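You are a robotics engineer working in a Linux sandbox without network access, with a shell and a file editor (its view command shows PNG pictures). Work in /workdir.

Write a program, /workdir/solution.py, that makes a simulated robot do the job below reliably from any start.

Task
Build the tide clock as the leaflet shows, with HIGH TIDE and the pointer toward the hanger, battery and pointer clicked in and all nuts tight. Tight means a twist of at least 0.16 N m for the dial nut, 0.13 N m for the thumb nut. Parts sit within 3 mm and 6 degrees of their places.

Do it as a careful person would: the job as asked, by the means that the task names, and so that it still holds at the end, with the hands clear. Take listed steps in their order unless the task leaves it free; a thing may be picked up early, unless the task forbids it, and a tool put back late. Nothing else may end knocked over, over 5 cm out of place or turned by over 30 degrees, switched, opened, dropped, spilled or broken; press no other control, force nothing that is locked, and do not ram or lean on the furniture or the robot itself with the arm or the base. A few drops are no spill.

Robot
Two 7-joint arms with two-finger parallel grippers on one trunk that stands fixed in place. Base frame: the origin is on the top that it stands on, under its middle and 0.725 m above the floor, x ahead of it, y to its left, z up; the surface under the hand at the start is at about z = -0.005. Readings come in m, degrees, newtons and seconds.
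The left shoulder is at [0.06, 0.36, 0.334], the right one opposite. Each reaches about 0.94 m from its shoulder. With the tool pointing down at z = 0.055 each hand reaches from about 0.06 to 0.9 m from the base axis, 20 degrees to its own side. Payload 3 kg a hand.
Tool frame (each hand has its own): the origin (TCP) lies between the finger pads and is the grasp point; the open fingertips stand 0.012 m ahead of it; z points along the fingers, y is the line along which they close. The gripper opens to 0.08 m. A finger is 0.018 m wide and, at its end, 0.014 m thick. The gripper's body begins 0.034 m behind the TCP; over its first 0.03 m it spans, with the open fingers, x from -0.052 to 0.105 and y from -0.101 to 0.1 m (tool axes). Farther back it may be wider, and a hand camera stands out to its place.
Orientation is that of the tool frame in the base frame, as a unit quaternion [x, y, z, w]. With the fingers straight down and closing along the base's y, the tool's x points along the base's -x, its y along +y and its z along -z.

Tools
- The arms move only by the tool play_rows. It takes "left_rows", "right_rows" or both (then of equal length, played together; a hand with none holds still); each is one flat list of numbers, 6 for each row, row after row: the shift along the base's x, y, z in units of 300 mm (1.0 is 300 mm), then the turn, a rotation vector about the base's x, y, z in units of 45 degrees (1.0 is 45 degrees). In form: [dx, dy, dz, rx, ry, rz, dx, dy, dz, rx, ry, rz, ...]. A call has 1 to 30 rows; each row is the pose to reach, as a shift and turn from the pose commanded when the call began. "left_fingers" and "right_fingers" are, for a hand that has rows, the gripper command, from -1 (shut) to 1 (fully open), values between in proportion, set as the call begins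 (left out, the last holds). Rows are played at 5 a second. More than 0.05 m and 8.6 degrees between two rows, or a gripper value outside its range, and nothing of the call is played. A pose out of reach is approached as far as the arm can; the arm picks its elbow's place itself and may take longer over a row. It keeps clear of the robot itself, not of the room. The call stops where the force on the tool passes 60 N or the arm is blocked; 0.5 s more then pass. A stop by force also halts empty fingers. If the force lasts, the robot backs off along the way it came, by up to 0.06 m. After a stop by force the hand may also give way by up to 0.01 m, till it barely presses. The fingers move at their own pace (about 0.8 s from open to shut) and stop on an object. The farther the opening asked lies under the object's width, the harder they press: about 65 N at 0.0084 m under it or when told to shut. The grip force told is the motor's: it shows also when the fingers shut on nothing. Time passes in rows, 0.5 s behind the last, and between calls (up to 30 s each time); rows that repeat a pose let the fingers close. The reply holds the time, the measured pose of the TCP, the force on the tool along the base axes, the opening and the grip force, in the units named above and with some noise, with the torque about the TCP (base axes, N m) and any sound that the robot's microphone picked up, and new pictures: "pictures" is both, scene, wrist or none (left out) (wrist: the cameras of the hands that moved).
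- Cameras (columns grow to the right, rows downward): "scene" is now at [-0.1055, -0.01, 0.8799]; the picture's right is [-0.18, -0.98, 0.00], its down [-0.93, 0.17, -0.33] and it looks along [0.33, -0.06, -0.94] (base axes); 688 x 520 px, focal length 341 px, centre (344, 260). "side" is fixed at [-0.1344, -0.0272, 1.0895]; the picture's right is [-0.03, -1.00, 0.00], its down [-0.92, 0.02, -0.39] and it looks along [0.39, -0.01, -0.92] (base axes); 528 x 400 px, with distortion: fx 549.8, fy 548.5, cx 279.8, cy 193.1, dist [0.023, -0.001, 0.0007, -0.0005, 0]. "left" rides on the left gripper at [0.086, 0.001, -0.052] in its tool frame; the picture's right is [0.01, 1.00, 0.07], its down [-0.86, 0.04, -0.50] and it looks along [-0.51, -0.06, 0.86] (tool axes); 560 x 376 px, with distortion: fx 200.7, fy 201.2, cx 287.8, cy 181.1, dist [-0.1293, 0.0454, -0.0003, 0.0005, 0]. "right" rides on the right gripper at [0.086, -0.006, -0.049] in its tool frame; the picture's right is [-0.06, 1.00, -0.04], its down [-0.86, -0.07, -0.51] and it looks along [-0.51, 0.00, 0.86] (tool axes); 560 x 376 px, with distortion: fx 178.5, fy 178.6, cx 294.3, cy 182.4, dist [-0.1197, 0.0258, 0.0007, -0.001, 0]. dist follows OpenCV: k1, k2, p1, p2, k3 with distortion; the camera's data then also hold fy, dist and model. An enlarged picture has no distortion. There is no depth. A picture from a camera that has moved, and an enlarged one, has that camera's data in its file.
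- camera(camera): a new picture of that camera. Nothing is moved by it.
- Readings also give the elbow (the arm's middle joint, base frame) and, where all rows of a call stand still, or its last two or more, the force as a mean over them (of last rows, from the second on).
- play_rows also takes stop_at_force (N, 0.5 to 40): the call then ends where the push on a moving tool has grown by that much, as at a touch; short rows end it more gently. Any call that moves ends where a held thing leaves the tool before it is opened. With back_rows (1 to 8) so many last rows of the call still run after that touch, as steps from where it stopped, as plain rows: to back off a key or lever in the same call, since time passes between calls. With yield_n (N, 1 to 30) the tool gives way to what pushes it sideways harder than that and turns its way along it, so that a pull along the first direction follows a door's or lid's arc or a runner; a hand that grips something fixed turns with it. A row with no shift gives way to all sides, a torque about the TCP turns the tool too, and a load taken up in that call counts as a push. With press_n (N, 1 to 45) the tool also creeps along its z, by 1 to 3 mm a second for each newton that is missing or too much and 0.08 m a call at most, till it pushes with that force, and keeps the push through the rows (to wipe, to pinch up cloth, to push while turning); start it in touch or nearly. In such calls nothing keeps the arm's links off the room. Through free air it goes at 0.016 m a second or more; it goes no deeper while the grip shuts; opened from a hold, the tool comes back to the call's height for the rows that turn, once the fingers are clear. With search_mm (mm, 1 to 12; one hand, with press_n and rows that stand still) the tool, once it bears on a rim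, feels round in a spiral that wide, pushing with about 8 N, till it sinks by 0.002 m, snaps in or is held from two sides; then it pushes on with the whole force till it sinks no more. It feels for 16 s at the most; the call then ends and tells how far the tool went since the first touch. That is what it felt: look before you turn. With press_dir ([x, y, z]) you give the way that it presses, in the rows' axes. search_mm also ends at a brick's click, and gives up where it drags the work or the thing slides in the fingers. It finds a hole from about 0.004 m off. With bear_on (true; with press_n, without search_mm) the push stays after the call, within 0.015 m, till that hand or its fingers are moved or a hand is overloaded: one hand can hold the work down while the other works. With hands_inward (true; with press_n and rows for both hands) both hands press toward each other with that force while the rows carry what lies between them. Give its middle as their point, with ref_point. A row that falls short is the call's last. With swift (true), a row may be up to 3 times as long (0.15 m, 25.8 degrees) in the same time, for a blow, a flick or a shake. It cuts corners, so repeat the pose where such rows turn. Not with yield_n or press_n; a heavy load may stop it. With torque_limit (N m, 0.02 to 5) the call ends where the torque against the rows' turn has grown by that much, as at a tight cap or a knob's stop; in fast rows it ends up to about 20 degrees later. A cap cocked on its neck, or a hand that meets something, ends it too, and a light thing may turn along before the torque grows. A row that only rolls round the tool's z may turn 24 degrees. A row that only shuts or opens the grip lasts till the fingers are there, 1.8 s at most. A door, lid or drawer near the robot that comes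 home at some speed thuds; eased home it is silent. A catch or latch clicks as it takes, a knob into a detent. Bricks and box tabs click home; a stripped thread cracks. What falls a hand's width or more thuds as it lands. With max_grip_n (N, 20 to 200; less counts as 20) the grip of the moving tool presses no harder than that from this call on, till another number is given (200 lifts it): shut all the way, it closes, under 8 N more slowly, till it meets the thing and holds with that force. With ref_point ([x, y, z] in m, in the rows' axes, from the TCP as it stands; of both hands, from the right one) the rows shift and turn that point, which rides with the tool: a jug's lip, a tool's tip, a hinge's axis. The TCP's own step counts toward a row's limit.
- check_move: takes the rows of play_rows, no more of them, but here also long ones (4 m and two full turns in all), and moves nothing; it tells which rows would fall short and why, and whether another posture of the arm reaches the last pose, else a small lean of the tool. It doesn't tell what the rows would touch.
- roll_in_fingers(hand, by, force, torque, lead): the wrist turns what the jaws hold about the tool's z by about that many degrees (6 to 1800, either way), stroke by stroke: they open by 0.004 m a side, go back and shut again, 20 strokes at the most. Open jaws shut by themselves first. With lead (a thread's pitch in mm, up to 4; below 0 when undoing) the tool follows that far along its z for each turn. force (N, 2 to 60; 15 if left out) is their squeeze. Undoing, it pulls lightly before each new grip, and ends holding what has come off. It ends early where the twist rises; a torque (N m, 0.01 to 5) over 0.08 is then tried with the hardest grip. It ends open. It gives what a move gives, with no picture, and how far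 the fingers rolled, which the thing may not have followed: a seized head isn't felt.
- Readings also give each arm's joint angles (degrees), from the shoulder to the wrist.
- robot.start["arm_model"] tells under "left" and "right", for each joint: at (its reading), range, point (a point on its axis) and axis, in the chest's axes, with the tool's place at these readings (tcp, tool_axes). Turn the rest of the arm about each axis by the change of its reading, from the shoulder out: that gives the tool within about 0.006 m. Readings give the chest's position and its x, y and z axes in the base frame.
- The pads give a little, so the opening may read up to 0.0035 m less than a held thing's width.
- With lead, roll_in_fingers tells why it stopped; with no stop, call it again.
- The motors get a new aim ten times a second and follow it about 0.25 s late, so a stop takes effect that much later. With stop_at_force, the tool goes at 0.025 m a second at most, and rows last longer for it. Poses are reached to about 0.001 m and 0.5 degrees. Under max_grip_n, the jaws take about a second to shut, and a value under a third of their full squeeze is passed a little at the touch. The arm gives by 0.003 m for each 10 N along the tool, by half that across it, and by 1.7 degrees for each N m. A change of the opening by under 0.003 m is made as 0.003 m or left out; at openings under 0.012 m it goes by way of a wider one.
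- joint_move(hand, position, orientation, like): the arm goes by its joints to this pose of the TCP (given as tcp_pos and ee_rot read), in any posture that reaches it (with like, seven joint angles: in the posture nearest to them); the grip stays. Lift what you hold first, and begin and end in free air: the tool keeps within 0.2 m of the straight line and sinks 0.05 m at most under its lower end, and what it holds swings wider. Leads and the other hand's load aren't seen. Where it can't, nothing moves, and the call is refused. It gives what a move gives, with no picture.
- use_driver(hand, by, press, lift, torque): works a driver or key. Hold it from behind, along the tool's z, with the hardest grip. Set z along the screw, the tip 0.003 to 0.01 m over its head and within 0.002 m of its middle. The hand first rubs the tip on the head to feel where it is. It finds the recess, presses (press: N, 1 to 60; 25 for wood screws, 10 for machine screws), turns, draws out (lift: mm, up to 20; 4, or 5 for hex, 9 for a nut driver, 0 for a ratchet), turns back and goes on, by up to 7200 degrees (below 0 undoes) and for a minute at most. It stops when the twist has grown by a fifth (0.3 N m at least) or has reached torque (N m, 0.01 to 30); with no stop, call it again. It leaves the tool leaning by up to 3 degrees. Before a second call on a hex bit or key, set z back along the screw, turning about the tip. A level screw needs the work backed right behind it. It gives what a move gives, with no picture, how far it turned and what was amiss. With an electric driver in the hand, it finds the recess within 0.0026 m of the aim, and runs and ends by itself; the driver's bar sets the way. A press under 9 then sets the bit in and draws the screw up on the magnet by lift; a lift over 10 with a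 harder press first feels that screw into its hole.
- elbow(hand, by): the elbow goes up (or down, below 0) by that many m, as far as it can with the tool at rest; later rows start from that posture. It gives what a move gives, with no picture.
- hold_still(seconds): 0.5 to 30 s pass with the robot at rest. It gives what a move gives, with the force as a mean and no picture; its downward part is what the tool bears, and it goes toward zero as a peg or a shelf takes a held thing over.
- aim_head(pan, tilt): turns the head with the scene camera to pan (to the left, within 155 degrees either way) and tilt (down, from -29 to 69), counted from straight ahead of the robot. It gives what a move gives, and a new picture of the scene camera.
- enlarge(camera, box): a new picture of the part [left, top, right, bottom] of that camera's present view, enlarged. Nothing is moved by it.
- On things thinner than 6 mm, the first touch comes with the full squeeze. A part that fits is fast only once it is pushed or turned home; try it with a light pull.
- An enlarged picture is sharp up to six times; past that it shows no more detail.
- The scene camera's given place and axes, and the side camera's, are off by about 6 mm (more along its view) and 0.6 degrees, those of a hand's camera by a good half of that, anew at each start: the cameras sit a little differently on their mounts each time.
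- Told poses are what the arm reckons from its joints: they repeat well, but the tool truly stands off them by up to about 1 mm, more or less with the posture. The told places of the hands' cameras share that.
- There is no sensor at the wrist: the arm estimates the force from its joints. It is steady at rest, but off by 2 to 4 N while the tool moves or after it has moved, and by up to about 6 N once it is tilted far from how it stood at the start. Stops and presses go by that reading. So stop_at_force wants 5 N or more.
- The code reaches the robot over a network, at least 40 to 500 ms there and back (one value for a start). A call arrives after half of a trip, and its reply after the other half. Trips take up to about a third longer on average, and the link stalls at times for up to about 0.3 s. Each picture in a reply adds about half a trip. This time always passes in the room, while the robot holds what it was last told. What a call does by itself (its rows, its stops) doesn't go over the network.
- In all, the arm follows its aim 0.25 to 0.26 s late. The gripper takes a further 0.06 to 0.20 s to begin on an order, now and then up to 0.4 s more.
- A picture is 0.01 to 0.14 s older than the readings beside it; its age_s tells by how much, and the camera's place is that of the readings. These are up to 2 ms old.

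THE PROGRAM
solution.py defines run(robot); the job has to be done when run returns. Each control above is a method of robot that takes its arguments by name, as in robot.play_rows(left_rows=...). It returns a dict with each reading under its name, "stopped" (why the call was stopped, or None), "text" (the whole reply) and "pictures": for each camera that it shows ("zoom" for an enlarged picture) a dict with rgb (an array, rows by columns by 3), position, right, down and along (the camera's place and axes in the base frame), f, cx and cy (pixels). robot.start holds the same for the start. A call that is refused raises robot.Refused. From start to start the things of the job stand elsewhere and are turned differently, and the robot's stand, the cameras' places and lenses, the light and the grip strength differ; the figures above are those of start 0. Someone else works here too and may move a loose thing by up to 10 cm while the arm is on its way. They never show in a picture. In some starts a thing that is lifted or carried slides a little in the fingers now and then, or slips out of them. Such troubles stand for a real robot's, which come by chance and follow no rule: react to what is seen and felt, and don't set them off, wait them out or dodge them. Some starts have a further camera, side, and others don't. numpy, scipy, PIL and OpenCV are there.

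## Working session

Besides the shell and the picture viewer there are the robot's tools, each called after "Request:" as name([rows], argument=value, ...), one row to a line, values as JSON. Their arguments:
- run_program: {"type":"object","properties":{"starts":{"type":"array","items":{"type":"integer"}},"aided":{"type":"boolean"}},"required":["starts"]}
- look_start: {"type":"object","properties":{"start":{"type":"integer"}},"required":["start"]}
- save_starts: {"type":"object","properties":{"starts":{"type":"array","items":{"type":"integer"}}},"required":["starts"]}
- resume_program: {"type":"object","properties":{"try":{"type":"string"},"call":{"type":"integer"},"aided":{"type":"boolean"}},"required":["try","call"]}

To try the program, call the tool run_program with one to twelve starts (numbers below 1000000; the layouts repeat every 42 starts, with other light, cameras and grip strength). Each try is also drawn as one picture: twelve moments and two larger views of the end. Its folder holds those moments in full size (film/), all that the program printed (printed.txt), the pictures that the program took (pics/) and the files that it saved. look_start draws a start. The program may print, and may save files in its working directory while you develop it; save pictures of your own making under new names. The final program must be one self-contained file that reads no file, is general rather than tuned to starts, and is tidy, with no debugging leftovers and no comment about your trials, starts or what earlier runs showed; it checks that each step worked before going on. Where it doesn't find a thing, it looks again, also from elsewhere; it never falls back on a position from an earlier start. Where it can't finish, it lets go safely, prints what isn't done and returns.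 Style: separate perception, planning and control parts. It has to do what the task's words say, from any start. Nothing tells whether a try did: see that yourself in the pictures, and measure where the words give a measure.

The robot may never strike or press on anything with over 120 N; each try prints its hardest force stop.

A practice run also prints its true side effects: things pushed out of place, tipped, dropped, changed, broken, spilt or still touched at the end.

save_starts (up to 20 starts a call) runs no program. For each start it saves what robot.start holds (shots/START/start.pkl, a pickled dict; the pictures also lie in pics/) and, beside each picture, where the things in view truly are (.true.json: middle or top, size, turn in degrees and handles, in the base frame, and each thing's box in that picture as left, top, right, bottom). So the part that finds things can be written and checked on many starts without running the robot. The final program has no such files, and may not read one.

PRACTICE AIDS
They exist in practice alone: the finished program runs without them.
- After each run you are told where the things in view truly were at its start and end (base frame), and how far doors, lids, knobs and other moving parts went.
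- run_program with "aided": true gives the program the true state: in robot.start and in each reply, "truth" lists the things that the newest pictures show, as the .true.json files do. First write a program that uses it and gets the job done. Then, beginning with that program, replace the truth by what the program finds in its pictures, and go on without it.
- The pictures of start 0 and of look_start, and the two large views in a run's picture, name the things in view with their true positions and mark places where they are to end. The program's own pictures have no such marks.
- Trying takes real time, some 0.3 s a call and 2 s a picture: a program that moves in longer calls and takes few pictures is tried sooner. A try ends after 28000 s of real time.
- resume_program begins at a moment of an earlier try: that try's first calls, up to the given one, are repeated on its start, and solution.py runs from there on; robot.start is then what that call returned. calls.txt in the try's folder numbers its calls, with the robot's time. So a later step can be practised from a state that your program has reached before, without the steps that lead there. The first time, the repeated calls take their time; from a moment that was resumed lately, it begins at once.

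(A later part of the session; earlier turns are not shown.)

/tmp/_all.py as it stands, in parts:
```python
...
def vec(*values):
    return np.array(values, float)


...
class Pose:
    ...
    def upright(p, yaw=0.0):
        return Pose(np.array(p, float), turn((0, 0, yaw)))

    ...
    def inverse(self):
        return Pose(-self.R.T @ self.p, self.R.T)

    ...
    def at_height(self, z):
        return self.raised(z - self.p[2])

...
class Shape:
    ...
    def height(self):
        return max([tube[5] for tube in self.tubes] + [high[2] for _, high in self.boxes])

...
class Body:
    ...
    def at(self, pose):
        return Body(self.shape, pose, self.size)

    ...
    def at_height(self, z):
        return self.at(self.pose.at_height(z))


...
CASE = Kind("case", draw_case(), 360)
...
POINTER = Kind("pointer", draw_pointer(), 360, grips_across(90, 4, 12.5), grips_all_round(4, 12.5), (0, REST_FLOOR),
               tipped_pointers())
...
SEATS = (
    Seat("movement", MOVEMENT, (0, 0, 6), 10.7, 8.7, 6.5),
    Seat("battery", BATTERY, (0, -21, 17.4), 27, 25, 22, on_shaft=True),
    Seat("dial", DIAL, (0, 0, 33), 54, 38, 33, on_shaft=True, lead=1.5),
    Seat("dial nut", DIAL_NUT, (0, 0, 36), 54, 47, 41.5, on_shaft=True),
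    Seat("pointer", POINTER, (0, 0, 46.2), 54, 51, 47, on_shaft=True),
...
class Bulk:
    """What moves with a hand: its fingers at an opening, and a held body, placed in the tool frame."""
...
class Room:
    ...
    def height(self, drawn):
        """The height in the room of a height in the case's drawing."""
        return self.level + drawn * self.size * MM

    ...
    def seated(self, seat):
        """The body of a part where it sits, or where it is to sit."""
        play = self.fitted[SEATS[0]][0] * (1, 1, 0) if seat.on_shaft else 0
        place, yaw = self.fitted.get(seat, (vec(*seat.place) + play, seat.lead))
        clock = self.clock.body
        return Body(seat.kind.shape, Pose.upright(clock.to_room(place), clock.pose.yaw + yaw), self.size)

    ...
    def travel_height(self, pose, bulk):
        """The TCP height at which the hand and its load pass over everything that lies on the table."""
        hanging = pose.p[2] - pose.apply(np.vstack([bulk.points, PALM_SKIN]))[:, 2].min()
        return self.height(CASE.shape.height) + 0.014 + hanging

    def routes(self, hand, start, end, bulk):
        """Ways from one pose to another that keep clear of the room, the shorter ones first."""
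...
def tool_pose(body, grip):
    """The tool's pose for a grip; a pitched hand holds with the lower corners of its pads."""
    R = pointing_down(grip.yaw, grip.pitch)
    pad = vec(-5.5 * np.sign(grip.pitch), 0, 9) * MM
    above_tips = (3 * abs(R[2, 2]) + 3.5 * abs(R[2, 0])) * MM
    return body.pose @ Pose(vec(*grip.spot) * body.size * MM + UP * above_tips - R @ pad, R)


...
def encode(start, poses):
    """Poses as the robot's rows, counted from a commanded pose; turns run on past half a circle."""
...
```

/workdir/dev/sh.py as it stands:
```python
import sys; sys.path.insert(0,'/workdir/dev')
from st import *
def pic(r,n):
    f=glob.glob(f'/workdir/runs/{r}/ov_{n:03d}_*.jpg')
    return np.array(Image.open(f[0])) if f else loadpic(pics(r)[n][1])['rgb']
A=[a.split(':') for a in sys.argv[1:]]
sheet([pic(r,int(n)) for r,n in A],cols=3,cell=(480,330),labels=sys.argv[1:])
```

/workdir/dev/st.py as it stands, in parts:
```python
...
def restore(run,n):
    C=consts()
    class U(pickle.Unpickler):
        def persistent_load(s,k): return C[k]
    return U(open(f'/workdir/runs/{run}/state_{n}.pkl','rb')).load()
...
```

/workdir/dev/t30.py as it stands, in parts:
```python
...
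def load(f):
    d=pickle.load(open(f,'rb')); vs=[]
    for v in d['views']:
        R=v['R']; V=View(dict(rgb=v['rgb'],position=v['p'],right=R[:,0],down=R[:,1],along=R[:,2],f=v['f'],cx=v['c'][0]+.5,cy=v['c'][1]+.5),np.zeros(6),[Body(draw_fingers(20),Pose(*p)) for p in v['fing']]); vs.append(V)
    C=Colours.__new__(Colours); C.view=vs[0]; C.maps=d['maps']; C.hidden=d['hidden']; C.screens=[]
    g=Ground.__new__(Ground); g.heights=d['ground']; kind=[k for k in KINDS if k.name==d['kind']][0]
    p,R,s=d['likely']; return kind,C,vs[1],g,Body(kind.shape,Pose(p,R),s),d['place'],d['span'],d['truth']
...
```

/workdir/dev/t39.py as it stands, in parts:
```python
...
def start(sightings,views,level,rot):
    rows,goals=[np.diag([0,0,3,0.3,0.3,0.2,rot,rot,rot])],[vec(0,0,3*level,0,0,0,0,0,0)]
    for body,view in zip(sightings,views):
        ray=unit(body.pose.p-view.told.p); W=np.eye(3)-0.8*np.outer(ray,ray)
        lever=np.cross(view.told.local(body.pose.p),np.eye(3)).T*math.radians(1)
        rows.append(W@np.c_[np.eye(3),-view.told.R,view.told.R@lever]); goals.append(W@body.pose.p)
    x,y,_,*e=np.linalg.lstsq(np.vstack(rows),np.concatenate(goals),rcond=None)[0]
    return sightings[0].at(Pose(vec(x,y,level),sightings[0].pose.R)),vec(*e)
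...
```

```bash
cd /workdir && W=140 ./lf 053_start155 20 27; ./lg 053_start115 700 800 | cut -c1-150 | grep -v "seen \|>> study" | head -40
```

```text
 20   32   find_again True case [158.9 97.0 -11.7] yaw-10.1 sc0.73 ERR[0.4 -0.1 -5.7] y-0.1
 20   32 >> study  case     real76
 21   32   . check right ok
 22   38   . r 14 [157.8 143.9 126.8] F [0.4 -0.3 -0.8] Tz 0.05 w0.0 
 23   38   find_again True case [158.0 97.1 -11.7] yaw-9.1 sc0.69 ERR[-0.5 0.0 -5.7] y0.9
 23   38 >> study  case     real86
 24   38   . check right ok
 25   38   . REFUSED play_rows row 2 steps farther than a row can; nothing moved
 25   38   calib right [0.0 0.0 0.0] [0. 0. 0. 0. 0.] size0.9623 level-5.0 ['0.37', '0.18', '0.25', '0.32', '0.20', '0.21', '0.15', '0.42'] 
 25   38 PRINT Setback: row 2 steps farther than a row can; nothing moved
 25   38 >> free_hands  real87
 25   38 >> survey  real87
 26   38   . check right ok
 27   42   . r 4 [281.2 62.4 211.8] F [-0.9 -1.3 0.7] Tz -0.21 w0.0 
701 1083   watch_turning case [358.8 16.2 -6.6] yaw137.7 d [-0.7 0.1 1.8] sc0.65 n437 ERR[-1.6 -0.8 1.4] y-0.3
701 1083   watch_turning case [358.9 16.9 -7.6] yaw136.8 d [-0.6 0.7 0.8] sc0.41 n435 ERR[-1.5 -0.1 0.4] y-1.2
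701 1083   = watch_turning -0.16
701 1083   = tighten True
708 1092   find_again True case [360.6 16.4 -8.4] yaw137.3 sc0.73 ERR[0.2 -0.6 -0.4] y-0.7
709 1092   track_clock case [360.3 16.2 -7.4] yaw137.1 d [-0.3 -0.2 1.0] sc0.65 n642 ERR[-0.1 -0.8 0.6] y-0.9
709 1092   track_clock case [360.5 16.5 -8.4] yaw137.2 d [-0.0 0.2 -0.1] sc0.58 n75 ERR[0.1 -0.5 -0.4] y-0.8
710 1092   inspect thumb nut [308.4 64.8 46.4] yaw137.2 d [-0.2 -0.2 0.4] sc0.56 n90 ERR[0.4 -0.2 0.4]
710 1092 >> fit_part second thumb nut  real1891
710 1092 >> choose thumb nut second thumb nut  real1891
715 1100   find_again True thumb nut [156.5 -116.6 -8.4] yaw0.0 sc0.84 ERR[0.5 -0.6 -0.4]
717 1100   move left clock [0 0 6] 150 pitch 0.0 cost0.00
717 1100 >> take  thumb nut   real1899
721 1108   triangulate thumb nut [156.4 -116.7 -7.9] yaw0.0 d [-0.0 -0.1 0.4] sc0.53 n169 ERR[0.4 -0.7 0.1]
721 1108   triangulate thumb nut [156.2 -116.8 -7.8] yaw0.0 d [-0.2 -0.2 0.1] sc0.76 n90 ERR[0.2 -0.8 0.2]
725 1115 >> bring_over  second thumb nut  real1910
728 1118   track_clock case [360.6 16.6 -7.9] yaw137.4 d [0.1 -0.6 0.5] sc0.64 n587 ERR[0.2 -0.4 0.1] y-0.6
728 1118   track_clock case [360.8 16.7 -8.3] yaw137.4 d [0.1 -0.1 0.1] sc0.56 n72 ERR[0.4 -0.3 -0.3] y-0.6
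729 1118   line_up thumb nut [412.2 -31.7 76.8] yaw32.2 tilt0.6 d [-0.3 -0.1 0.2] sc0.82 n73 ERR[0.2 -0.7 0.8]
729 1118   line_up case [361.2 16.5 -8.1] yaw137.6 d [0.4 -0.2 0.3] sc0.67 n22 ERR[0.8 -0.5 -0.1] y-0.4
729 1118 >> lower_into  second thumb nut  real1917
731 1121   line_up thumb nut [413.2 -31.3 64.9] yaw32.2 tilt0.7 d [-0.2 0.3 0.3] sc0.84 n74 ERR[0.2 -0.3 0.9]
731 1121   line_up case [361.3 16.6 -8.4] yaw137.6 d [0.0 -0.0 -0.0] sc0.66 n10 ERR[0.9 -0.4 -0.4] y-0.4
734 1128   landed at 59.53 off [-0.3 -0.1 6.7]
734 1128 >> run second thumb nut real1933
734 1128 >> run_down second thumb nut real1933
738 1133   gauge_nut case [361.9 17.3 -8.4] yaw137.6 d [0.5 0.6 0.0] sc0.63 n47 ERR[0.5 1.3 -0.4] y-0.4
738 1133   gauge_nut thumb nut [414.1 -30.4 51.7] yaw137.6 d [0.0 0.0 0.1] sc0.33 n78 ERR[0.1 1.6 -0.3]
738 1133   = gauge_nut 5.77
741 1137   watch_turning case [361.5 15.9 -7.2] yaw138.4 d [0.1 -0.7 1.1] sc0.70 n397 ERR[0.1 -0.1 0.8] y0.4
741 1137   watch_turning case [361.5 15.9 -7.2] yaw138.4 d [0.1 -0.7 1.1] sc0.70 n397 ERR[0.1 -0.1 0.8] y0.4
741 1137   watch_turning case [361.5 15.9 -7.2] yaw138.4 d [1.0 0.2 1.1] sc0.70 n397 ERR[0.1 -0.1 0.8] y0.4
741 1137   watch_turning case [361.5 15.9 -7.2] yaw138.4 d [1.0 0.2 1.1] sc0.70 n397 ERR[0.1 -0.1 0.8] y0.4
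741 1137   = watch_turning -0.77
743 1141   watch_turning case [361.3 16.5 -8.1] yaw137.7 d [0.4 1.0 0.3] sc0.59 n338 ERR[-0.1 0.5 -0.1] y-0.3
743 1141   watch_turning case [361.4 16.0 -7.8] yaw137.6 d [0.5 0.5 0.5] sc0.59 n337 ERR[0.0 0.0 0.2] y-0.4
743 1141   watch_turning case [361.4 16.4 -8.0] yaw137.6 d [-0.3 0.0 0.3] sc0.59 n343 ERR[0.0 0.4 -0.0] y-0.4
743 1141   watch_turning case [361.6 16.3 -8.0] yaw137.5 d [-0.1 -0.1 0.4] sc0.59 n343 ERR[0.1 0.3 0.0] y-0.5
743 1141   = watch_turning 0.71
747 1149   gauge_nut case [362.4 16.8 -8.4] yaw137.7 d [1.4 -0.1 0.0] sc0.56 n36 ERR[1.0 0.8 -0.4] y-0.3
```

```bash
cd /workdir && W=150 ./lf 053_start115 484 512 | grep -v "seen \|>> study\|check" | head -40; sed -n 76,100p src/g_room.py; sed -n 231,241p src/h_plan.py; python - <<'E'
import pickle,glob
s=pickle.load(open(glob.glob('/workdir/shots/*/start.pkl')[0],'rb'))
for h in('left','right'):
    m=s['arm_model'][h]; print(h,type(m),m['range'] if isinstance(m,dict) and 'range' in m else str(m)[:300])
E
```

```text
484  755   . l 10 [349.6 -15.4 93.7] F [0.5 -1.0 -3.6] Tz 0.1 w25.3 
485  755   track_clock case [387.1 -75.3 -8.5] yaw60.5 d [0.2 0.2 -0.2] sc0.34 n211 ERR[-0.8 -2.8 -0.5] y-0.5
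487  758   . l 5 [330.0 -90.1 201.9] F [0.5 -0.8 -3.7] Tz -0.03 w25.3 
488  758   find_again True case [388.0 -73.3 -8.4] yaw61.2 sc0.72 ERR[0.2 -0.8 -0.4] y0.2
490  762   . l 5 [350.7 -13.8 93.4] F [0.6 -0.1 -2.9] Tz 0.12 w25.3 
491  762   track_clock case [387.7 -72.1 -7.6] yaw61.1 d [-0.3 0.4 0.8] sc0.56 n217 ERR[-0.1 0.3 0.4] y0.1
491  762   track_clock case [387.7 -72.2 -7.8] yaw61.0 d [0.2 0.5 0.6] sc0.85 n122 ERR[-0.1 0.2 0.2] y0.0
492  762   line_up ring [386.4 -73.4 76.8] yaw-119.3 tilt0.2 d [-0.5 -0.6 0.1] sc0.02 n197 ERR[-0.6 -0.4 43.8] y-0.3 truetilt22
492  762   line_up ring [388.7 -73.6 86.9] yaw-118.2 tilt8.4 d [0.9 0.5 0.4] sc0.14 n186 ERR[1.7 -0.6 53.9] y0.8 truetilt22
492  762 PRINT Setback: the ring has slipped in the fingers
492  762 >> free_hands  real1216
492  762 >> set_down   real1216
494  768   . l 13 [351.9 -13.8 90.6] F [1.5 -2.5 -3.7] Tz 0.0 w24.6 
495  771   . l 12 [501.6 144.0 89.2] F [-0.4 -0.2 -3.3] Tz 0.1 w23.8 
497  775   . l 3 [501.7 143.7 34.0] F [-0.1 -1.0 -3.0] Tz 0.06 w23.8 stopped in row 3 (left hand): FORCE
498  776   . l 1 [501.7 143.2 32.6] F [-0.5 -1.3 -1.7] Tz 0.13 w23.8 
499  778   . l 1 [501.6 143.5 31.7] F [-0.3 -1.0 -1.3] Tz 0.12 w23.5 
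500  779   . l 1 [501.5 143.4 31.2] F [-1.7 -0.3 1.6] Tz 0.18 w23.5 
501  780   . l 3 [500.8 143.8 90.0] F [-0.2 -2.4 -3.1] Tz -0.03 w23.5 
503  782   . l 3 [440.8 154.4 89.5] F [0.4 -1.1 -2.9] Tz 0.04 w23.5 
505  786   . l 3 [440.8 155.1 31.1] F [0.8 -0.9 -3.0] Tz 0.16 w23.5 
506  787   . l 1 [440.8 155.0 30.9] F [0.5 -0.5 -1.5] Tz 0.22 w23.5 
507  789   . l 3 [441.2 154.8 90.6] F [0.5 0.0 -3.9] Tz 0.01 w23.5 
509  791   . l 4 [539.8 197.1 89.9] F [-0.1 -0.6 -3.5] Tz 0.01 w23.5 
511  795   . l 3 [540.1 197.1 30.8] F [0.4 -0.5 -1.8] Tz 0.15 w23.5 
512  798   . l 19 [539.2 197.2 17.1] F [0.2 -0.3 -3.3] Tz 0.14 w23.3 stopped in row 12 (left hand): FORCE

def from_polar(hand, polar):
    radius, swing, z, yaw, *lean = polar
    return Pose(SHOULDERS[hand] + radius * heading(swing), turn((*lean, 0)) @ pointing_down(yaw)).at_height(z)


def straight(start, end, shift=ROW_SHIFT):
    """Rows from one pose to another in a straight line."""
    count = math.ceil(max(np.linalg.norm(end.p - start.p) / shift,
                          np.linalg.norm(turn_between(start.R, end.R)) / ROW_TURN, 0.5))
    return [start.toward(end, (k + 1) / count) for k in range(count)]


def sweep(hand, corners):
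    """Rows along a line of polar coordinates about the arm's own foot, which keeps the wrist in its range."""
    rows = []
    for a, b in zip(corners, corners[1:]):
        step = b - a
        length = math.hypot(step[0], max(a[0], b[0]) * math.radians(step[1]), step[2])
        count = math.ceil(max(length / ROW_SHIFT, (abs(step[3]) + 1.5 * np.linalg.norm(step[4:])) / ROW_TURN))
        rows += [from_polar(hand, a + step * (k + 1) / count) for k in range(count)]
    return rows


@dataclass
def fastening_effort(room, hand, seat):
    """How awkward it is for a hand to fasten a part: a folded arm feels forces badly, and a nut wants long strokes."""
    grip = seat.kind.grips[0]
    pose = tool_pose(room.seated(seat), grip)
    folded = min(max(0.0, 0.29 - Posture(hand, pose).stretch) / 0.025, 2.5)
    if seat.kind not in NUTS:
        return folded / 2
    low, high = stroke_range(room, hand, pose.p, grip.width * room.size * MM + SLACK_TO_TAKE)
    return folded + max(0.0, 150 - (high - low)) / 30 if high - low >= 60 else math.inf


left <class 'dict'> [[-164.0, 164.0], [-99.0, 99.0], [-164.0, 164.0], [6.0, 174.0], [-164.0, 164.0], [-33.0, 179.0], [-209.0, 119.0]]
right <class 'dict'> [[-164.0, 164.0], [-99.0, 99.0], [-164.0, 164.0], [6.0, 174.0], [-164.0, 164.0], [-33.0, 179.0], [-209.0, 119.0]]
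```

```bash
cd /workdir && ./lg 053_start117 368 660 | cut -c1-150 | grep -v "seen [^p]\|>> study\|>> survey\|>> free\|>> fit_part\|>> choose" | head -60
```

```text
371  435 >> bring_over  pointer  real777
373  437 PRINT Setback: the right hand did not get through: stopped in row 5 (right hand): the held thing left the tool; the commanded pose is now the
390  447   seen pointer [280.9 178.5 -0.1] yaw-179.5 sc0.70 ERR[-11.4 16.4 4.9] y75.5 truetilt88
447  572   find_again True pointer*1 [278.5 174.5 -0.1] yaw175.9 sc0.88 ERR[-13.8 12.4 4.9] y70.9 truetilt88
451  577   tell_lie pointer*1 [277.7 172.8 0.6] yaw175.9 tilt13.1 d [-0.0 -0.1 0.0] sc0.74 n257 ERR[-14.6 10.7 5.6] y70.9 truetilt88
453  577   move right table [10.4  0.   1.5] 0 pitch -10 cost0.42
453  577 >> take  pointer   real964
457  589   triangulate pointer*1 [278.5 174.6 -0.1] yaw176.0 d [0.2 0.1 -0.0] sc0.62 n277 ERR[-13.8 12.5 4.9] y71.0 truetilt88
457  589   triangulate pointer*1 [278.4 174.5 -0.1] yaw176.0 d [-0.1 -0.0 0.0] sc0.72 n133 ERR[-13.8 12.4 4.9] y71.0 truetilt88
460  593 PRINT Setback: the fingers met something above the pointer
477  605   seen pointer [278.5 177.1 5.5] yaw178.3 sc0.67 ERR[-14.0 15.8 10.5] y76.3 truetilt88
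534  730   find_again True pointer*1 [278.8 174.6 -0.1] yaw173.2 sc0.88 ERR[-13.7 13.4 4.9] y71.2 truetilt88
538  735   tell_lie pointer*1 [278.5 174.7 0.1] yaw173.0 d [-0.3 0.0 0.1] sc0.73 n259 ERR[-14.0 13.4 5.1] y71.0 truetilt88
540  735   move right table [0. 0. 3.] 90 pitch 0 cost3.00
540  735 >> take  pointer   real1146
544  742   triangulate pointer*1 [278.8 174.6 0.2] yaw173.2 d [0.3 -0.1 0.3] sc0.66 n254 ERR[-13.7 13.3 5.2] y71.2 truetilt88
544  742   triangulate pointer*1 [278.7 174.7 0.2] yaw173.2 d [-0.0 0.1 -0.0] sc0.79 n121 ERR[-13.8 13.4 5.2] y71.2 truetilt88
548  748 >> set_down    real1156
569  777   find_again True pointer*1 [448.9 -151.2 -0.1] yaw118.3 sc0.86 ERR[2.3 17.6 4.9] y71.3 truetilt88
573  782   tell_lie pointer*1 [449.0 -151.2 -0.2] yaw118.3 d [0.2 0.0 -0.1] sc0.74 n240 ERR[2.4 17.6 4.8] y71.3 truetilt88
575  782   move left table [10.4  0.   1.5] 0 pitch -10 cost1.99
575  782 >> take  pointer   real1200
579  789   triangulate pointer*1 [449.3 -151.0 0.0] yaw118.3 d [0.3 0.2 0.1] sc0.52 n262 ERR[2.7 17.8 5.0] y71.3 truetilt88
579  789   triangulate pointer*1 [449.3 -150.9 0.1] yaw118.3 d [0.0 0.0 0.0] sc0.73 n135 ERR[2.7 17.9 5.1] y71.3 truetilt88
582  793 PRINT Setback: the fingers met something above the pointer
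599  804   seen pointer [449.1 -159.4 5.5] yaw112.3 sc0.71 ERR[3.5 10.3 10.5] y70.3 truetilt88
605  818   find_again True pointer*1 [449.8 -151.4 -0.1] yaw113.2 sc0.89 ERR[4.2 18.4 4.9] y71.2 truetilt88
609  824   tell_lie pointer*1 [449.8 -151.4 0.2] yaw113.1 d [0.0 0.0 0.3] sc0.81 n286 ERR[4.2 18.4 5.2] y71.1 truetilt88
611  824   move left table [0. 0. 3.] 90 pitch 0 cost3.00
611  824 >> take  pointer   real1257
615  831   triangulate pointer*1 [449.9 -151.3 -0.0] yaw113.2 d [0.0 0.0 0.0] sc0.74 n263 ERR[4.3 18.5 5.0] y71.2 truetilt88
615  831   triangulate pointer*1 [449.9 -151.2 0.0] yaw113.2 d [-0.0 0.1 0.1] sc0.86 n119 ERR[4.3 18.6 5.0] y71.2 truetilt88
619  837 >> set_down    real1268
633  855   find_again True pointer*1 [429.7 -152.7 -0.1] yaw75.7 sc0.89 ERR[13.3 12.1 4.9] y70.7 truetilt88
637  860   tell_lie pointer*1 [430.0 -152.8 -0.4] yaw75.7 d [0.4 -0.1 -0.3] sc0.75 n238 ERR[13.7 12.0 4.6] y70.7 truetilt88
640  863   move left table [10.4  0.   1.5] 0 pitch -10 cost1.26
640  863 >> take  pointer   real1305
644  868   triangulate pointer*1 [430.0 -152.8 -0.5] yaw75.8 d [0.1 -0.0 -0.4] sc0.58 n261 ERR[13.7 12.0 4.5] y70.8 truetilt88
644  868   triangulate pointer*1 [430.2 -152.8 -0.5] yaw75.8 d [0.1 0.0 0.0] sc0.75 n134 ERR[13.8 12.0 4.5] y70.8 truetilt88
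647  872 PRINT Setback: the fingers met something above the pointer
```

```bash
cd /workdir && ./lg 053_start115 455 486 | cut -c1-150 | grep -v ">> study"; W=120 ./lf 053_start115 474 484 | grep Tz;  W=130 ./lf 053_start117 457 460 | grep Tz; W=130 ./lf 053_start117 579 582 | grep Tz; cd dev; python sh.py 053_start115:485 053_start115:488 053_start115:492 053_start117:447 053_start117:451 053_start117:457
```

```text
455  711   find_again False ring [314.3 -368.3 -8.4] yaw-0.9 sc0.83 ERR[83.3 27.7 -0.4] y1.1
456  711   find_again True ring [232.1 -396.1 -8.4] yaw-1.3 sc0.80 ERR[1.1 -0.1 -0.4] y0.7
460  717   find_again True ring [231.1 -396.0 -8.4] yaw-1.5 sc0.84 ERR[0.1 -0.0 -0.4] y0.5
472  736   find_again True ring [231.0 -396.8 -8.4] yaw178.0 sc0.81 ERR[-0.0 -0.8 -0.4] y-0.0
474  736   move left clock [-33.8 -58.5   4.5] 150 pitch 0.0 cost1.46
474  736 >> take  ring   real1182
478  744   triangulate ring [231.5 -396.6 -7.3] yaw178.0 d [0.5 0.3 1.1] sc0.81 n499 ERR[0.5 -0.6 0.7] y-0.0
478  744   triangulate ring [231.4 -396.5 -7.3] yaw178.0 d [-0.1 0.1 -0.0] sc0.87 n217 ERR[0.4 -0.5 0.7] y-0.0
482  751 >> bring_over  ring  real1195
485  755   track_clock case [387.1 -75.3 -8.5] yaw60.5 d [0.2 0.2 -0.2] sc0.34 n211 ERR[-0.8 -2.8 -0.5] y-0.5
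476  740   . l 6 [267.6 -337.8 85.1] F [-0.1 -1.7 -0.9] Tz 0.1 w35.2 
477  744   . l 3 [267.2 -338.4 27.4] F [-0.4 -0.8 0.8] Tz 0.18 w35.2 
479  745   . l 1 [267.7 -338.1 27.0] F [0.3 -0.9 0.6] Tz 0.18 w35.2 
480  748   . l 8 [268.1 -337.9 9.5] F [-0.2 0.0 1.5] Tz 0.21 w35.2 
481  749   . l 1 [268.1 -337.4 9.7] F [0.3 -0.1 1.3] Tz 0.19 w25.3 
482  751   . l 4 [268.6 -337.7 90.0] F [-0.2 0.9 -2.4] Tz 0.18 w25.5 
484  755   . l 10 [349.6 -15.4 93.7] F [0.5 -1.0 -3.6] Tz 0.1 w25.3 
458  590   . r 1 [272.5 174.3 30.9] F [1.0 0.9 0.1] Tz 0.2 w21.0 
459  592   . r 7 [272.8 174.9 19.6] F [1.3 0.7 1.4] Tz 0.03 w21.0 stopped in row 7 (right hand): FORCE
460  593   . r 1 [272.8 175.1 19.4] F [0.6 -0.6 5.0] Tz 0.04 w21.0 
580  790   . l 1 [446.4 -146.3 30.2] F [1.7 0.8 -0.3] Tz -0.08 w20.4 
581  793   . l 7 [446.4 -146.4 19.1] F [1.4 1.1 0.0] Tz -0.1 w20.4 stopped in row 7 (left hand): FORCE
582  793   . l 1 [446.6 -146.5 18.3] F [0.5 -0.2 2.2] Tz -0.07 w20.4 
```

View /tmp/m1.png

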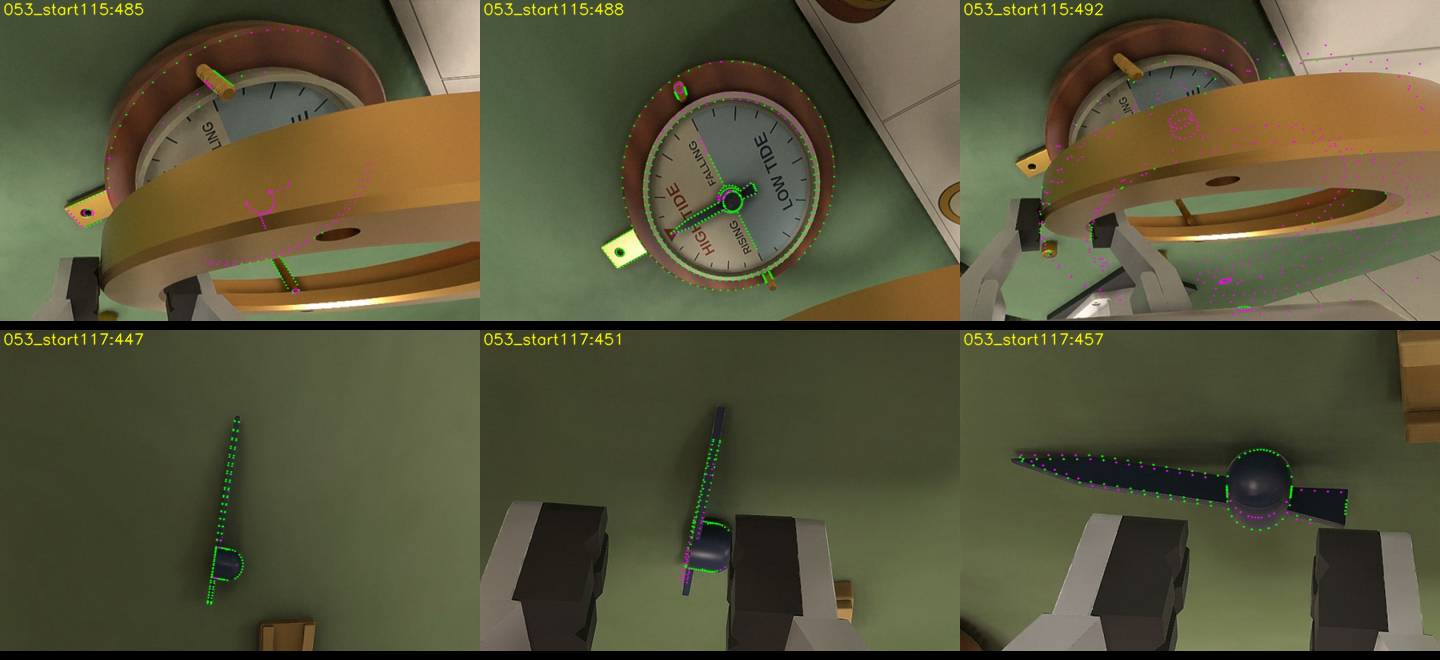

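```bash
cd /workdir && grep -n -i "pointer" src/c_models.py; grep -n "^class Grip" -A24 src/c_models.py | cut -d- -f2-; grep -n "def draw_pointer" -A16 src/c_models.py | cut -d- -f2-;  grep -n "def slides" -A8 src/*.py | cut -d- -f3-
```

```text
87:    """The edges of the pointer, with its drawing placed at a pose."""
99:def draw_pointer():
104:def draw_tipped_pointer(side):
105:    """The pointer as it lies on its tip and the side of its hub, with its cap toward +x or -x."""
111:def draw_upturned_pointer(roll):
112:    """The pointer as it lies on its tip and its cap, rolled about its length by an angle."""
134:    """The little cradle in which the battery or the pointer may lie, along x."""
276:def tipped_pointers():
278:    return [*(Kind("pointer", draw_tipped_pointer(side), 360, [], [grip_to_right(side, 6.9, 12.5), *plain]) for side in SIDES),
279:            *(Kind("pointer", draw_upturned_pointer(roll), 360, [], [over_the_tip, *plain]) for roll in (135, 180, 225))]
327:POINTER = Kind("pointer", draw_pointer(), 360, grips_across(90, 4, 12.5), grips_all_round(4, 12.5), (0, REST_FLOOR),
328:               tipped_pointers())
333:KINDS = (RING, DIAL, MOVEMENT, BATTERY, POINTER, THUMB_NUT, DIAL_NUT, REST)
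340:    Seat("pointer", POINTER, (0, 0, 46.2), 54, 51, 47, on_shaft=True),
211:class Grip:
    """A way to hold a part, in its drawing: the spot between the fingertips, the width there, and the tool's turn.

    The fingers open by slack to leave the part.
    With a part that has tipped over, the hand pitches on by righting before it lets go, so that the part comes onto its feet.
    """
    spot: tuple
    width: float
    yaw: float
    cost: float = 0.0
    slack: float = 6.5
    pitch: float = 0.0
    righting: float = 0.0


def grips_all_round(tips, width):
    return [Grip((0, 0, tips), width, yaw) for yaw in range(0, 360, 15)]


def grips_on_wall(radius, tips, width):
    """Grips across a round wall; those far from the studs are best."""
    return [Grip((*(radius * heading(angle))[:2], tips), width, angle + 90 * a, 0.6 * abs(heading(angle)[0]))
            for angle in range(0, 360, 15) for a in SIDES]


99:def draw_pointer():
    shape = draw_blade(ORIGIN).circle(6.5, 0.2, 24).tube(0, 6.2, 0, 8).tube(0, 5, 0, 10.5).tube(0, 2, 0, 12.7)
    return shape.box((-2.7, -17.7, 0.2), (2.7, 36, 1.5)).box((-0.3, 36, 0.2), (0.3, 50, 1.5))


def draw_tipped_pointer(side):
    """The pointer as it lies on its tip and the side of its hub, with its cap toward +x or -x."""
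    shape = draw_blade(Pose(vec(-6.9 * side, 0, 6.3), turn((-6.5, 0, 0)) @ turn((0, 90 * side, 0))))
    shape.hoop(6.5, (-6.7 * side, 0, 6.3), 24).barrel(6.5, -6.7 * side, 3 * side, 6.3)
    return shape.box((-6.7 * side, -17.7, 3), (-5.4 * side, 36, 5))


def draw_upturned_pointer(roll):
    """The pointer as it lies on its tip and its cap, rolled about its length by an angle."""
    R = turn((-6.5 + 6.5 * math.cos(math.radians(roll)), 0, 0)) @ turn((0, roll, 0))
    lie = Pose(6.2 * UP - 6.9 * R[:, 2], R)
    shape = draw_blade(lie).tube(0, 3.5, 0, 7)
src/e_spot.py:209:def slides(body, tool):
    """Bodies as which a held one may hang after it has slid or swung between the fingers."""
    across, closing = tool.R.T[:2]
    for drop, angle in itertools.product((0, 3, 6), (0, -3, 3, -7, 7, -11, 11)):
        yield body.swung(angle, tool.p, closing).shifted(-UP * drop * MM)
    for axis, angle in itertools.product((across, UP), (-2.5, 2.5, -5, 5, -8, 8)):
        yield body.swung(angle, tool.p, axis)
```

```bash
cd /workdir && sed -n 236,282p src/c_models.py; sed -n 1,135p src/h_plan.py; grep -n "def draw_fingers" -A12 src/c_models.py | cut -d- -f2-; sed -n 100,118p src/g_room.py
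```

```text
@dataclass(eq=False)
class Kind:
    """A kind of thing. It looks the same after a turn by symmetry (0 if it is round), and lies at one of the heights.

    The grips are fit for putting it into the clock, the spare grips only for moving it about the table.
    The tipped kinds are the other ways in which it may come to lie after a fall.
    """
    name: str
    shape: Shape
    symmetry: float
    grips: list = field(default_factory=list)
    spare_grips: list = field(default_factory=list)
    heights: tuple = (0,)
    tipped: list = field(default_factory=list)


def grips_across(yaw, tips, width, **options):
    return [Grip((0, 0, tips), width, yaw + half_turn, **options) for half_turn in (0, 180)]


def grip_to_right(side, foot, width):
    """The grip that stands up a part which lies on its side, with its foot at x = -side * foot."""
    return Grip((side * (17.3 - foot), 0, 1.5), width, 90 - 90 * side, pitch=-10, righting=60)


def nut_kind(name, drawing, tips, width):
    radius, _, height, *_ = drawing
    grips = [grip_to_right(side, height / 2 + 2, width) for side in SIDES] + grips_across(90, 4, height, cost=2.0)
    for pitch, righting in ((0, 50), (20, -45), (42, -60)):
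        grips += grips_across(0, radius - 4.5, width, cost=0.5, pitch=pitch, righting=righting)
    tipped = Kind(name, draw_tipped_nut(*drawing), 180, spare_grips=grips)
    return Kind(name, draw_nut(*drawing), 0, grips_all_round(tips, width), tipped=[tipped])


def standing_batteries():
    grips = [Grip((0, 0, 28), 14, yaw, cost, pitch=pitch, righting=righting)
             for yaw in range(0, 360, 30) for cost, pitch, righting in ((0, -21, 72), (0.5, 0, 55), (0.5, 35, -60))]
    return [Kind("battery", draw_standing_battery(up), 0, spare_grips=grips) for up in SIDES]


def tipped_pointers():
    plain, over_the_tip = grips_across(90, 3, 12.5, cost=3.0), Grip((0, 0, 3.5), 12.5, 90, pitch=48, righting=-90)
    return [*(Kind("pointer", draw_tipped_pointer(side), 360, [], [grip_to_right(side, 6.9, 12.5), *plain]) for side in SIDES),
            *(Kind("pointer", draw_upturned_pointer(roll), 360, [], [over_the_tip, *plain]) for roll in (135, 180, 225))]


@dataclass(eq=False)
# ======================================================================================
# Planning: looks, grips and strokes
# ======================================================================================

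FETCH_PITCHES = (0, 20, 35, 48, 51, 54, 57, -10, -21, -30)
SLACK_TO_TAKE = 9 * MM


def tool_pose(body, grip):
    """The tool's pose for a grip; a pitched hand holds with the lower corners of its pads."""
    R = pointing_down(grip.yaw, grip.pitch)
    pad = vec(-5.5 * np.sign(grip.pitch), 0, 9) * MM
    above_tips = (3 * abs(R[2, 2]) + 3.5 * abs(R[2, 0])) * MM
    return body.pose @ Pose(vec(*grip.spot) * body.size * MM + UP * above_tips - R @ pad, R)


def pitched(room, body, grip, pitch):
    """A grip with the hand pitched, taken a little higher if the gripper's body would otherwise meet the table."""
    grip = replace(grip, pitch=pitch)
    short = room.level + 2.7 * MM - tool_pose(body, grip).apply(PALM_SKIN)[:, 2].min()
    return replace(grip, spot=(*grip.spot[:2], grip.spot[2] + round(float(np.clip(short / (body.size * MM), 0, 3)), 1)))


def variants(room, body, grip):
    """A grip with the hand at each pitch, and with the thing nearer to either edge of the pads."""
    spots = [tuple(grip.spot + 4 * side * heading(grip.yaw)) for side in SIDES]
    return [*(pitched(room, body, grip, pitch) for pitch in FETCH_PITCHES),
            *(replace(grip, spot=spot, cost=grip.cost + 0.8) for spot in spots)]


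def column(room, pose, bulk):
    """Poses from one near the table straight up to the height of travel."""
    top = max(room.travel_height(pose, bulk) - pose.p[2], 0.0)
    return [pose.raised(height) for height in (0, min(top, 0.012), min(top, 0.03), top)]


def effort(room, hand, poses, bulk, handled=None, roomy=0.006):
    """How awkward some tool poses are for an arm: 0 if easy and roomy, endless if they cannot be had."""
    postures = [Posture(hand, pose) for pose in poses]
    if not all(posture.possible for posture in postures):
        return math.inf
    gap = room.clearance(hand, poses, bulk, handled)
    return max(posture.strain for posture in postures) + 2 * max(0.0, 1 - gap / roomy) if gap > 0 else math.inf


@dataclass
class Move:
    """A thing is to be taken with a grip to a goal, which is in the clock or else on the table."""
    hand: str
    grip: Grip
    thing: Thing
    goal: Body
    into_clock: bool
    cost: float

    @property
    def key(self):
        return self.hand, self.grip, self.into_clock

    @property
    def width(self):
        return self.grip.width * self.goal.size * MM

    @property
    def taking(self):
        return tool_pose(self.thing.body, self.grip)

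    @property
    def laden(self):
        return Bulk(self.width, self.thing.body.at(self.taking.inverse() @ self.thing.body.pose))

    def fills(self, opening):
        """Whether fingers that shut to an opening have the thing between them."""
        return max(self.width - 4.5 * MM, 1 * MM) < opening < self.width + 2.5 * MM


def grip_effort(room, hand, body, grip, slack, handled, roomy):
    """How awkward it is to come straight down to a grip; for that the fingers must close along a nearly level line."""
    pose, bulk = tool_pose(body, grip), Bulk(grip.width * body.size * MM + slack)
    slope = abs(pose.R[2, 1])
    return 8 * slope + effort(room, hand, column(room, pose, bulk), bulk, handled, roomy) if slope < 0.2 else math.inf


def moves_into_clock(room, thing, seat):
    """Ways to put a thing straight into its seat."""
    goal = room.seated(seat).at_height(room.height(seat.landing))
    goals = [goal.swung(angle) for angle in range(0, 360, thing.kind.symmetry or 15)]
    body, known, moves = thing.body, {}, []
    cramp = {hand: fastening_effort(room, hand, seat) for hand in HANDS}
    for hand, grip in itertools.product(HANDS, thing.lie.grips):
        taking = grip.cost + cramp[hand] + grip_effort(room, hand, body, grip, SLACK_TO_TAKE, thing, 0.008)
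        if taking == math.inf:
            continue
        options, twist = [], Posture(hand, tool_pose(body, grip)).twist
        for target in goals:
            pose = tool_pose(target, grip)
            key = (hand, *pose.p.round(3), round(pose.yaw))
            if key not in known:
                known[key] = grip_effort(room, hand, target, grip, grip.slack * MM, thing, 0.004), Posture(hand, pose).twist
            leaving, end_twist = known[key]
            options.append(Move(hand, grip, thing, target, True, taking + leaving + abs(end_twist - twist) / 900))
        moves.append(min(options, key=lambda move: move.cost))
    return [move for move in moves if move.cost < math.inf]


def free_places(room, hand, thing):
    """Places on the table with room for a thing and the fingers round it, the best for an arm first."""
    places = room.table.places(0.02)
    places = places[room.table.covers(places, thing.body.radius + 0.03) & (places[:, 0] > 0.14)]
    bodies = room.supposing(thing, None).obstacles
    gaps = np.min([body.distance(places + UP * 0.002, 0.3) for body in bodies], axis=0) - thing.body.radius
    stretch = {side: np.abs(np.linalg.norm((places - SHOULDERS[side])[:, :2], axis=1) - 0.5) for side in HANDS}
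    merit = np.minimum(gaps, 0.05) - np.maximum(stretch[hand] - 0.14, 0) - 0.05 * sum(stretch.values())
    merit[gaps < 0.008] = -np.inf
    while merit.max() > -np.inf:
        best = places[merit.argmax()]
        merit[np.linalg.norm(places - best, axis=1) < 0.06] = -np.inf
        yield best


def resting_places(room, hand, thing, grip):
    """Bodies as which a thing held with a grip can be set on the table, the best first."""
    awkward = []
    for place in itertools.islice(free_places(room, hand, thing), 12):
        easy = bearing(place - SHOULDERS[hand]) + 180 - grip.yaw
        for angle in (0, 40, -40, 80, -80, 120, -120, 180):
            body = thing.body.at(Pose.upright(place, easy + angle))
            if grip.righting:
                body = body.swung(grip.righting, axis=tool_pose(body, grip).R[:, 1])
                body = body.shifted(UP * (room.level - body.edges[:, 2].min()))
            cost = grip_effort(room, hand, body, grip, SLACK_TO_TAKE, thing, 0.012)
            if cost < 1.0:
                yield body
            elif cost < 2.5:
                awkward.append(body)
194:def draw_fingers(opening):
    """The fingers in the tool frame, at an opening in whole millimetres."""
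    shape, half = Shape(), opening / 2
    for a in SIDES:
        shape.box((-9, a * half, -9), (9, a * (half + 14), 12))
        shape.box((-10, a * (half + 6), -21), (10, a * (half + 22), -9))
        shape.box((-10.5, a * (half + 12), -34), (10.5, a * (half + 31), -21))
    return shape


def draw_palm():
    """The gripper's body with its camera, in the tool frame."""
    return (Shape().box((-22, -102, -100), (22, 102, -34)).box((-32, -102, -100), (32, 102, -60))
@dataclass
class Bulk:
    """What moves with a hand: its fingers at an opening, and a held body, placed in the tool frame."""
    opening: float
    load: Body = None

    @cached_property
    def fingers(self):
        return finger_skin(round(self.opening / MM))

    @cached_property
    def points(self):
        return np.vstack([self.fingers, self.load.edges]) if self.load else self.fingers


class Room:
    """What is known to stand where."""

    def __init__(self, table):
```

```bash
cd /workdir && Q=1 W=200 ./lf 053_start113 318 324 | grep -v ">>"; cd dev; cat > t49.py <<'E'
from st import *
B=restore('053_start113',293)[0]; room=B.room
p=[t for t in room.loose if t.kind is POINTER][0]; room.loose.remove(p)
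g=POINTER.grips[0]
body=p.body.at(Pose.upright(vec(0.2246,-0.2194,-0.0078),-40.2))
a=tool_pose(body,g); bulk=Bulk(0.012,body.at(a.inverse()@body.pose))
a=a.at_height(room.travel_height(a,bulk))
b=tool_pose(room.seated(SEATS[4]).at_height(room.height(CASE.shape.height)+0.018),g)
for rows in itertools.islice(room.routes('left',a,b,bulk),6):
    e=np.array(encode(a,rows)).reshape(-1,6); d=np.diff(np.vstack([np.zeros(6),e]),axis=0)
    print(len(rows),np.round(np.linalg.norm(d[:,:3],axis=1)*300),np.round(np.linalg.norm(d[:,3:],axis=1)*45,1),[round(r.p[2]*1e3) for r in rows],round(b.p[2]*1e3))
E
python t49.py
```

```text
318  394   . l 8 [224.9 -219.6 8.2] F [-1.0 0.0 3.1] Tz 0.03 w20.2 q [74, 40, 0, 113, -1, 27, -55] 
319  396   . l 1 [224.9 -219.6 8.1] F [-0.9 -0.2 3.1] Tz 0.02 w10.9 q [74, 40, 0, 113, -1, 27, -55] 
320  397   . l 4 [225.0 -220.0 86.7] F [0.0 1.4 1.2] Tz -0.11 w10.9 q [74, 30, 0, 116, 0, 34, -55] 
321  397   . check left ok
322  397   . REFUSED play_rows row 8 steps farther than a row can; nothing moved
322  397 PRINT Setback: row 8 steps farther than a row can; nothing moved
323  397   . check left ok
324  401   . l 13 [387.5 68.4 87.3] F [-0.5 -0.3 -0.3] Tz -0.12 w10.9 q [66, 12, -22, 148, 12, 21, -9] 
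12 [41. 41. 40. 40. 40. 40. 40. 40.  1.  1.  1.  1.] [0.  0.  0.  0.  0.  0.  0.  0.  6.9 6.9 6.9 6.9] [87, 87, 87, 87, 87, 87, 87, 87, 88, 89, 90, 91] 91
10 [25. 25. 40. 40. 40. 40. 40. 40. 40. 40.] [0.  0.  3.4 3.4 3.4 3.4 3.4 3.4 3.4 3.4] [87, 87, 87, 88, 88, 89, 89, 90, 90, 91] 91
16 [40. 39. 38. 37. 36. 35. 34. 34.  1.  1.  1.  1. 39. 37. 36. 35.] [0.  0.  0.  0.  0.  0.  0.  0.  6.9 6.9 6.9 6.9 0.  0.  0.  0. ] [87, 87, 87, 87, 87, 87, 87, 87, 88, 89, 90, 91, 91, 91, 91, 91] 91
12 [35. 35. 41. 41. 40. 40. 40. 40. 40. 40. 33. 33.] [0.  0.  3.4 3.4 3.4 3.4 3.4 3.4 3.4 3.4 0.  0. ] [122, 157, 157, 157, 157, 157, 157, 157, 157, 157, 124, 91] 91
16 [35. 35.  0.  0.  0.  0. 41. 41. 40. 40. 40. 40. 40. 40. 33. 33.] [0.  0.  6.9 6.9 6.9 6.9 0.  0.  0.  0.  0.  0.  0.  0.  0.  0. ] [122, 157, 157, 157, 157, 157, 157, 157, 157, 157, 157, 157, 157, 157, 124, 91] 91
16 [35. 35. 41. 41. 40. 40. 40. 40. 40. 40.  0.  0.  0.  0. 33. 33.] [0.  0.  0.  0.  0.  0.  0.  0.  0.  0.  6.9 6.9 6.9 6.9 0.  0. ] [122, 157, 157, 157, 157, 157, 157, 157, 157, 157, 157, 157, 157, 157, 124, 91] 91
```

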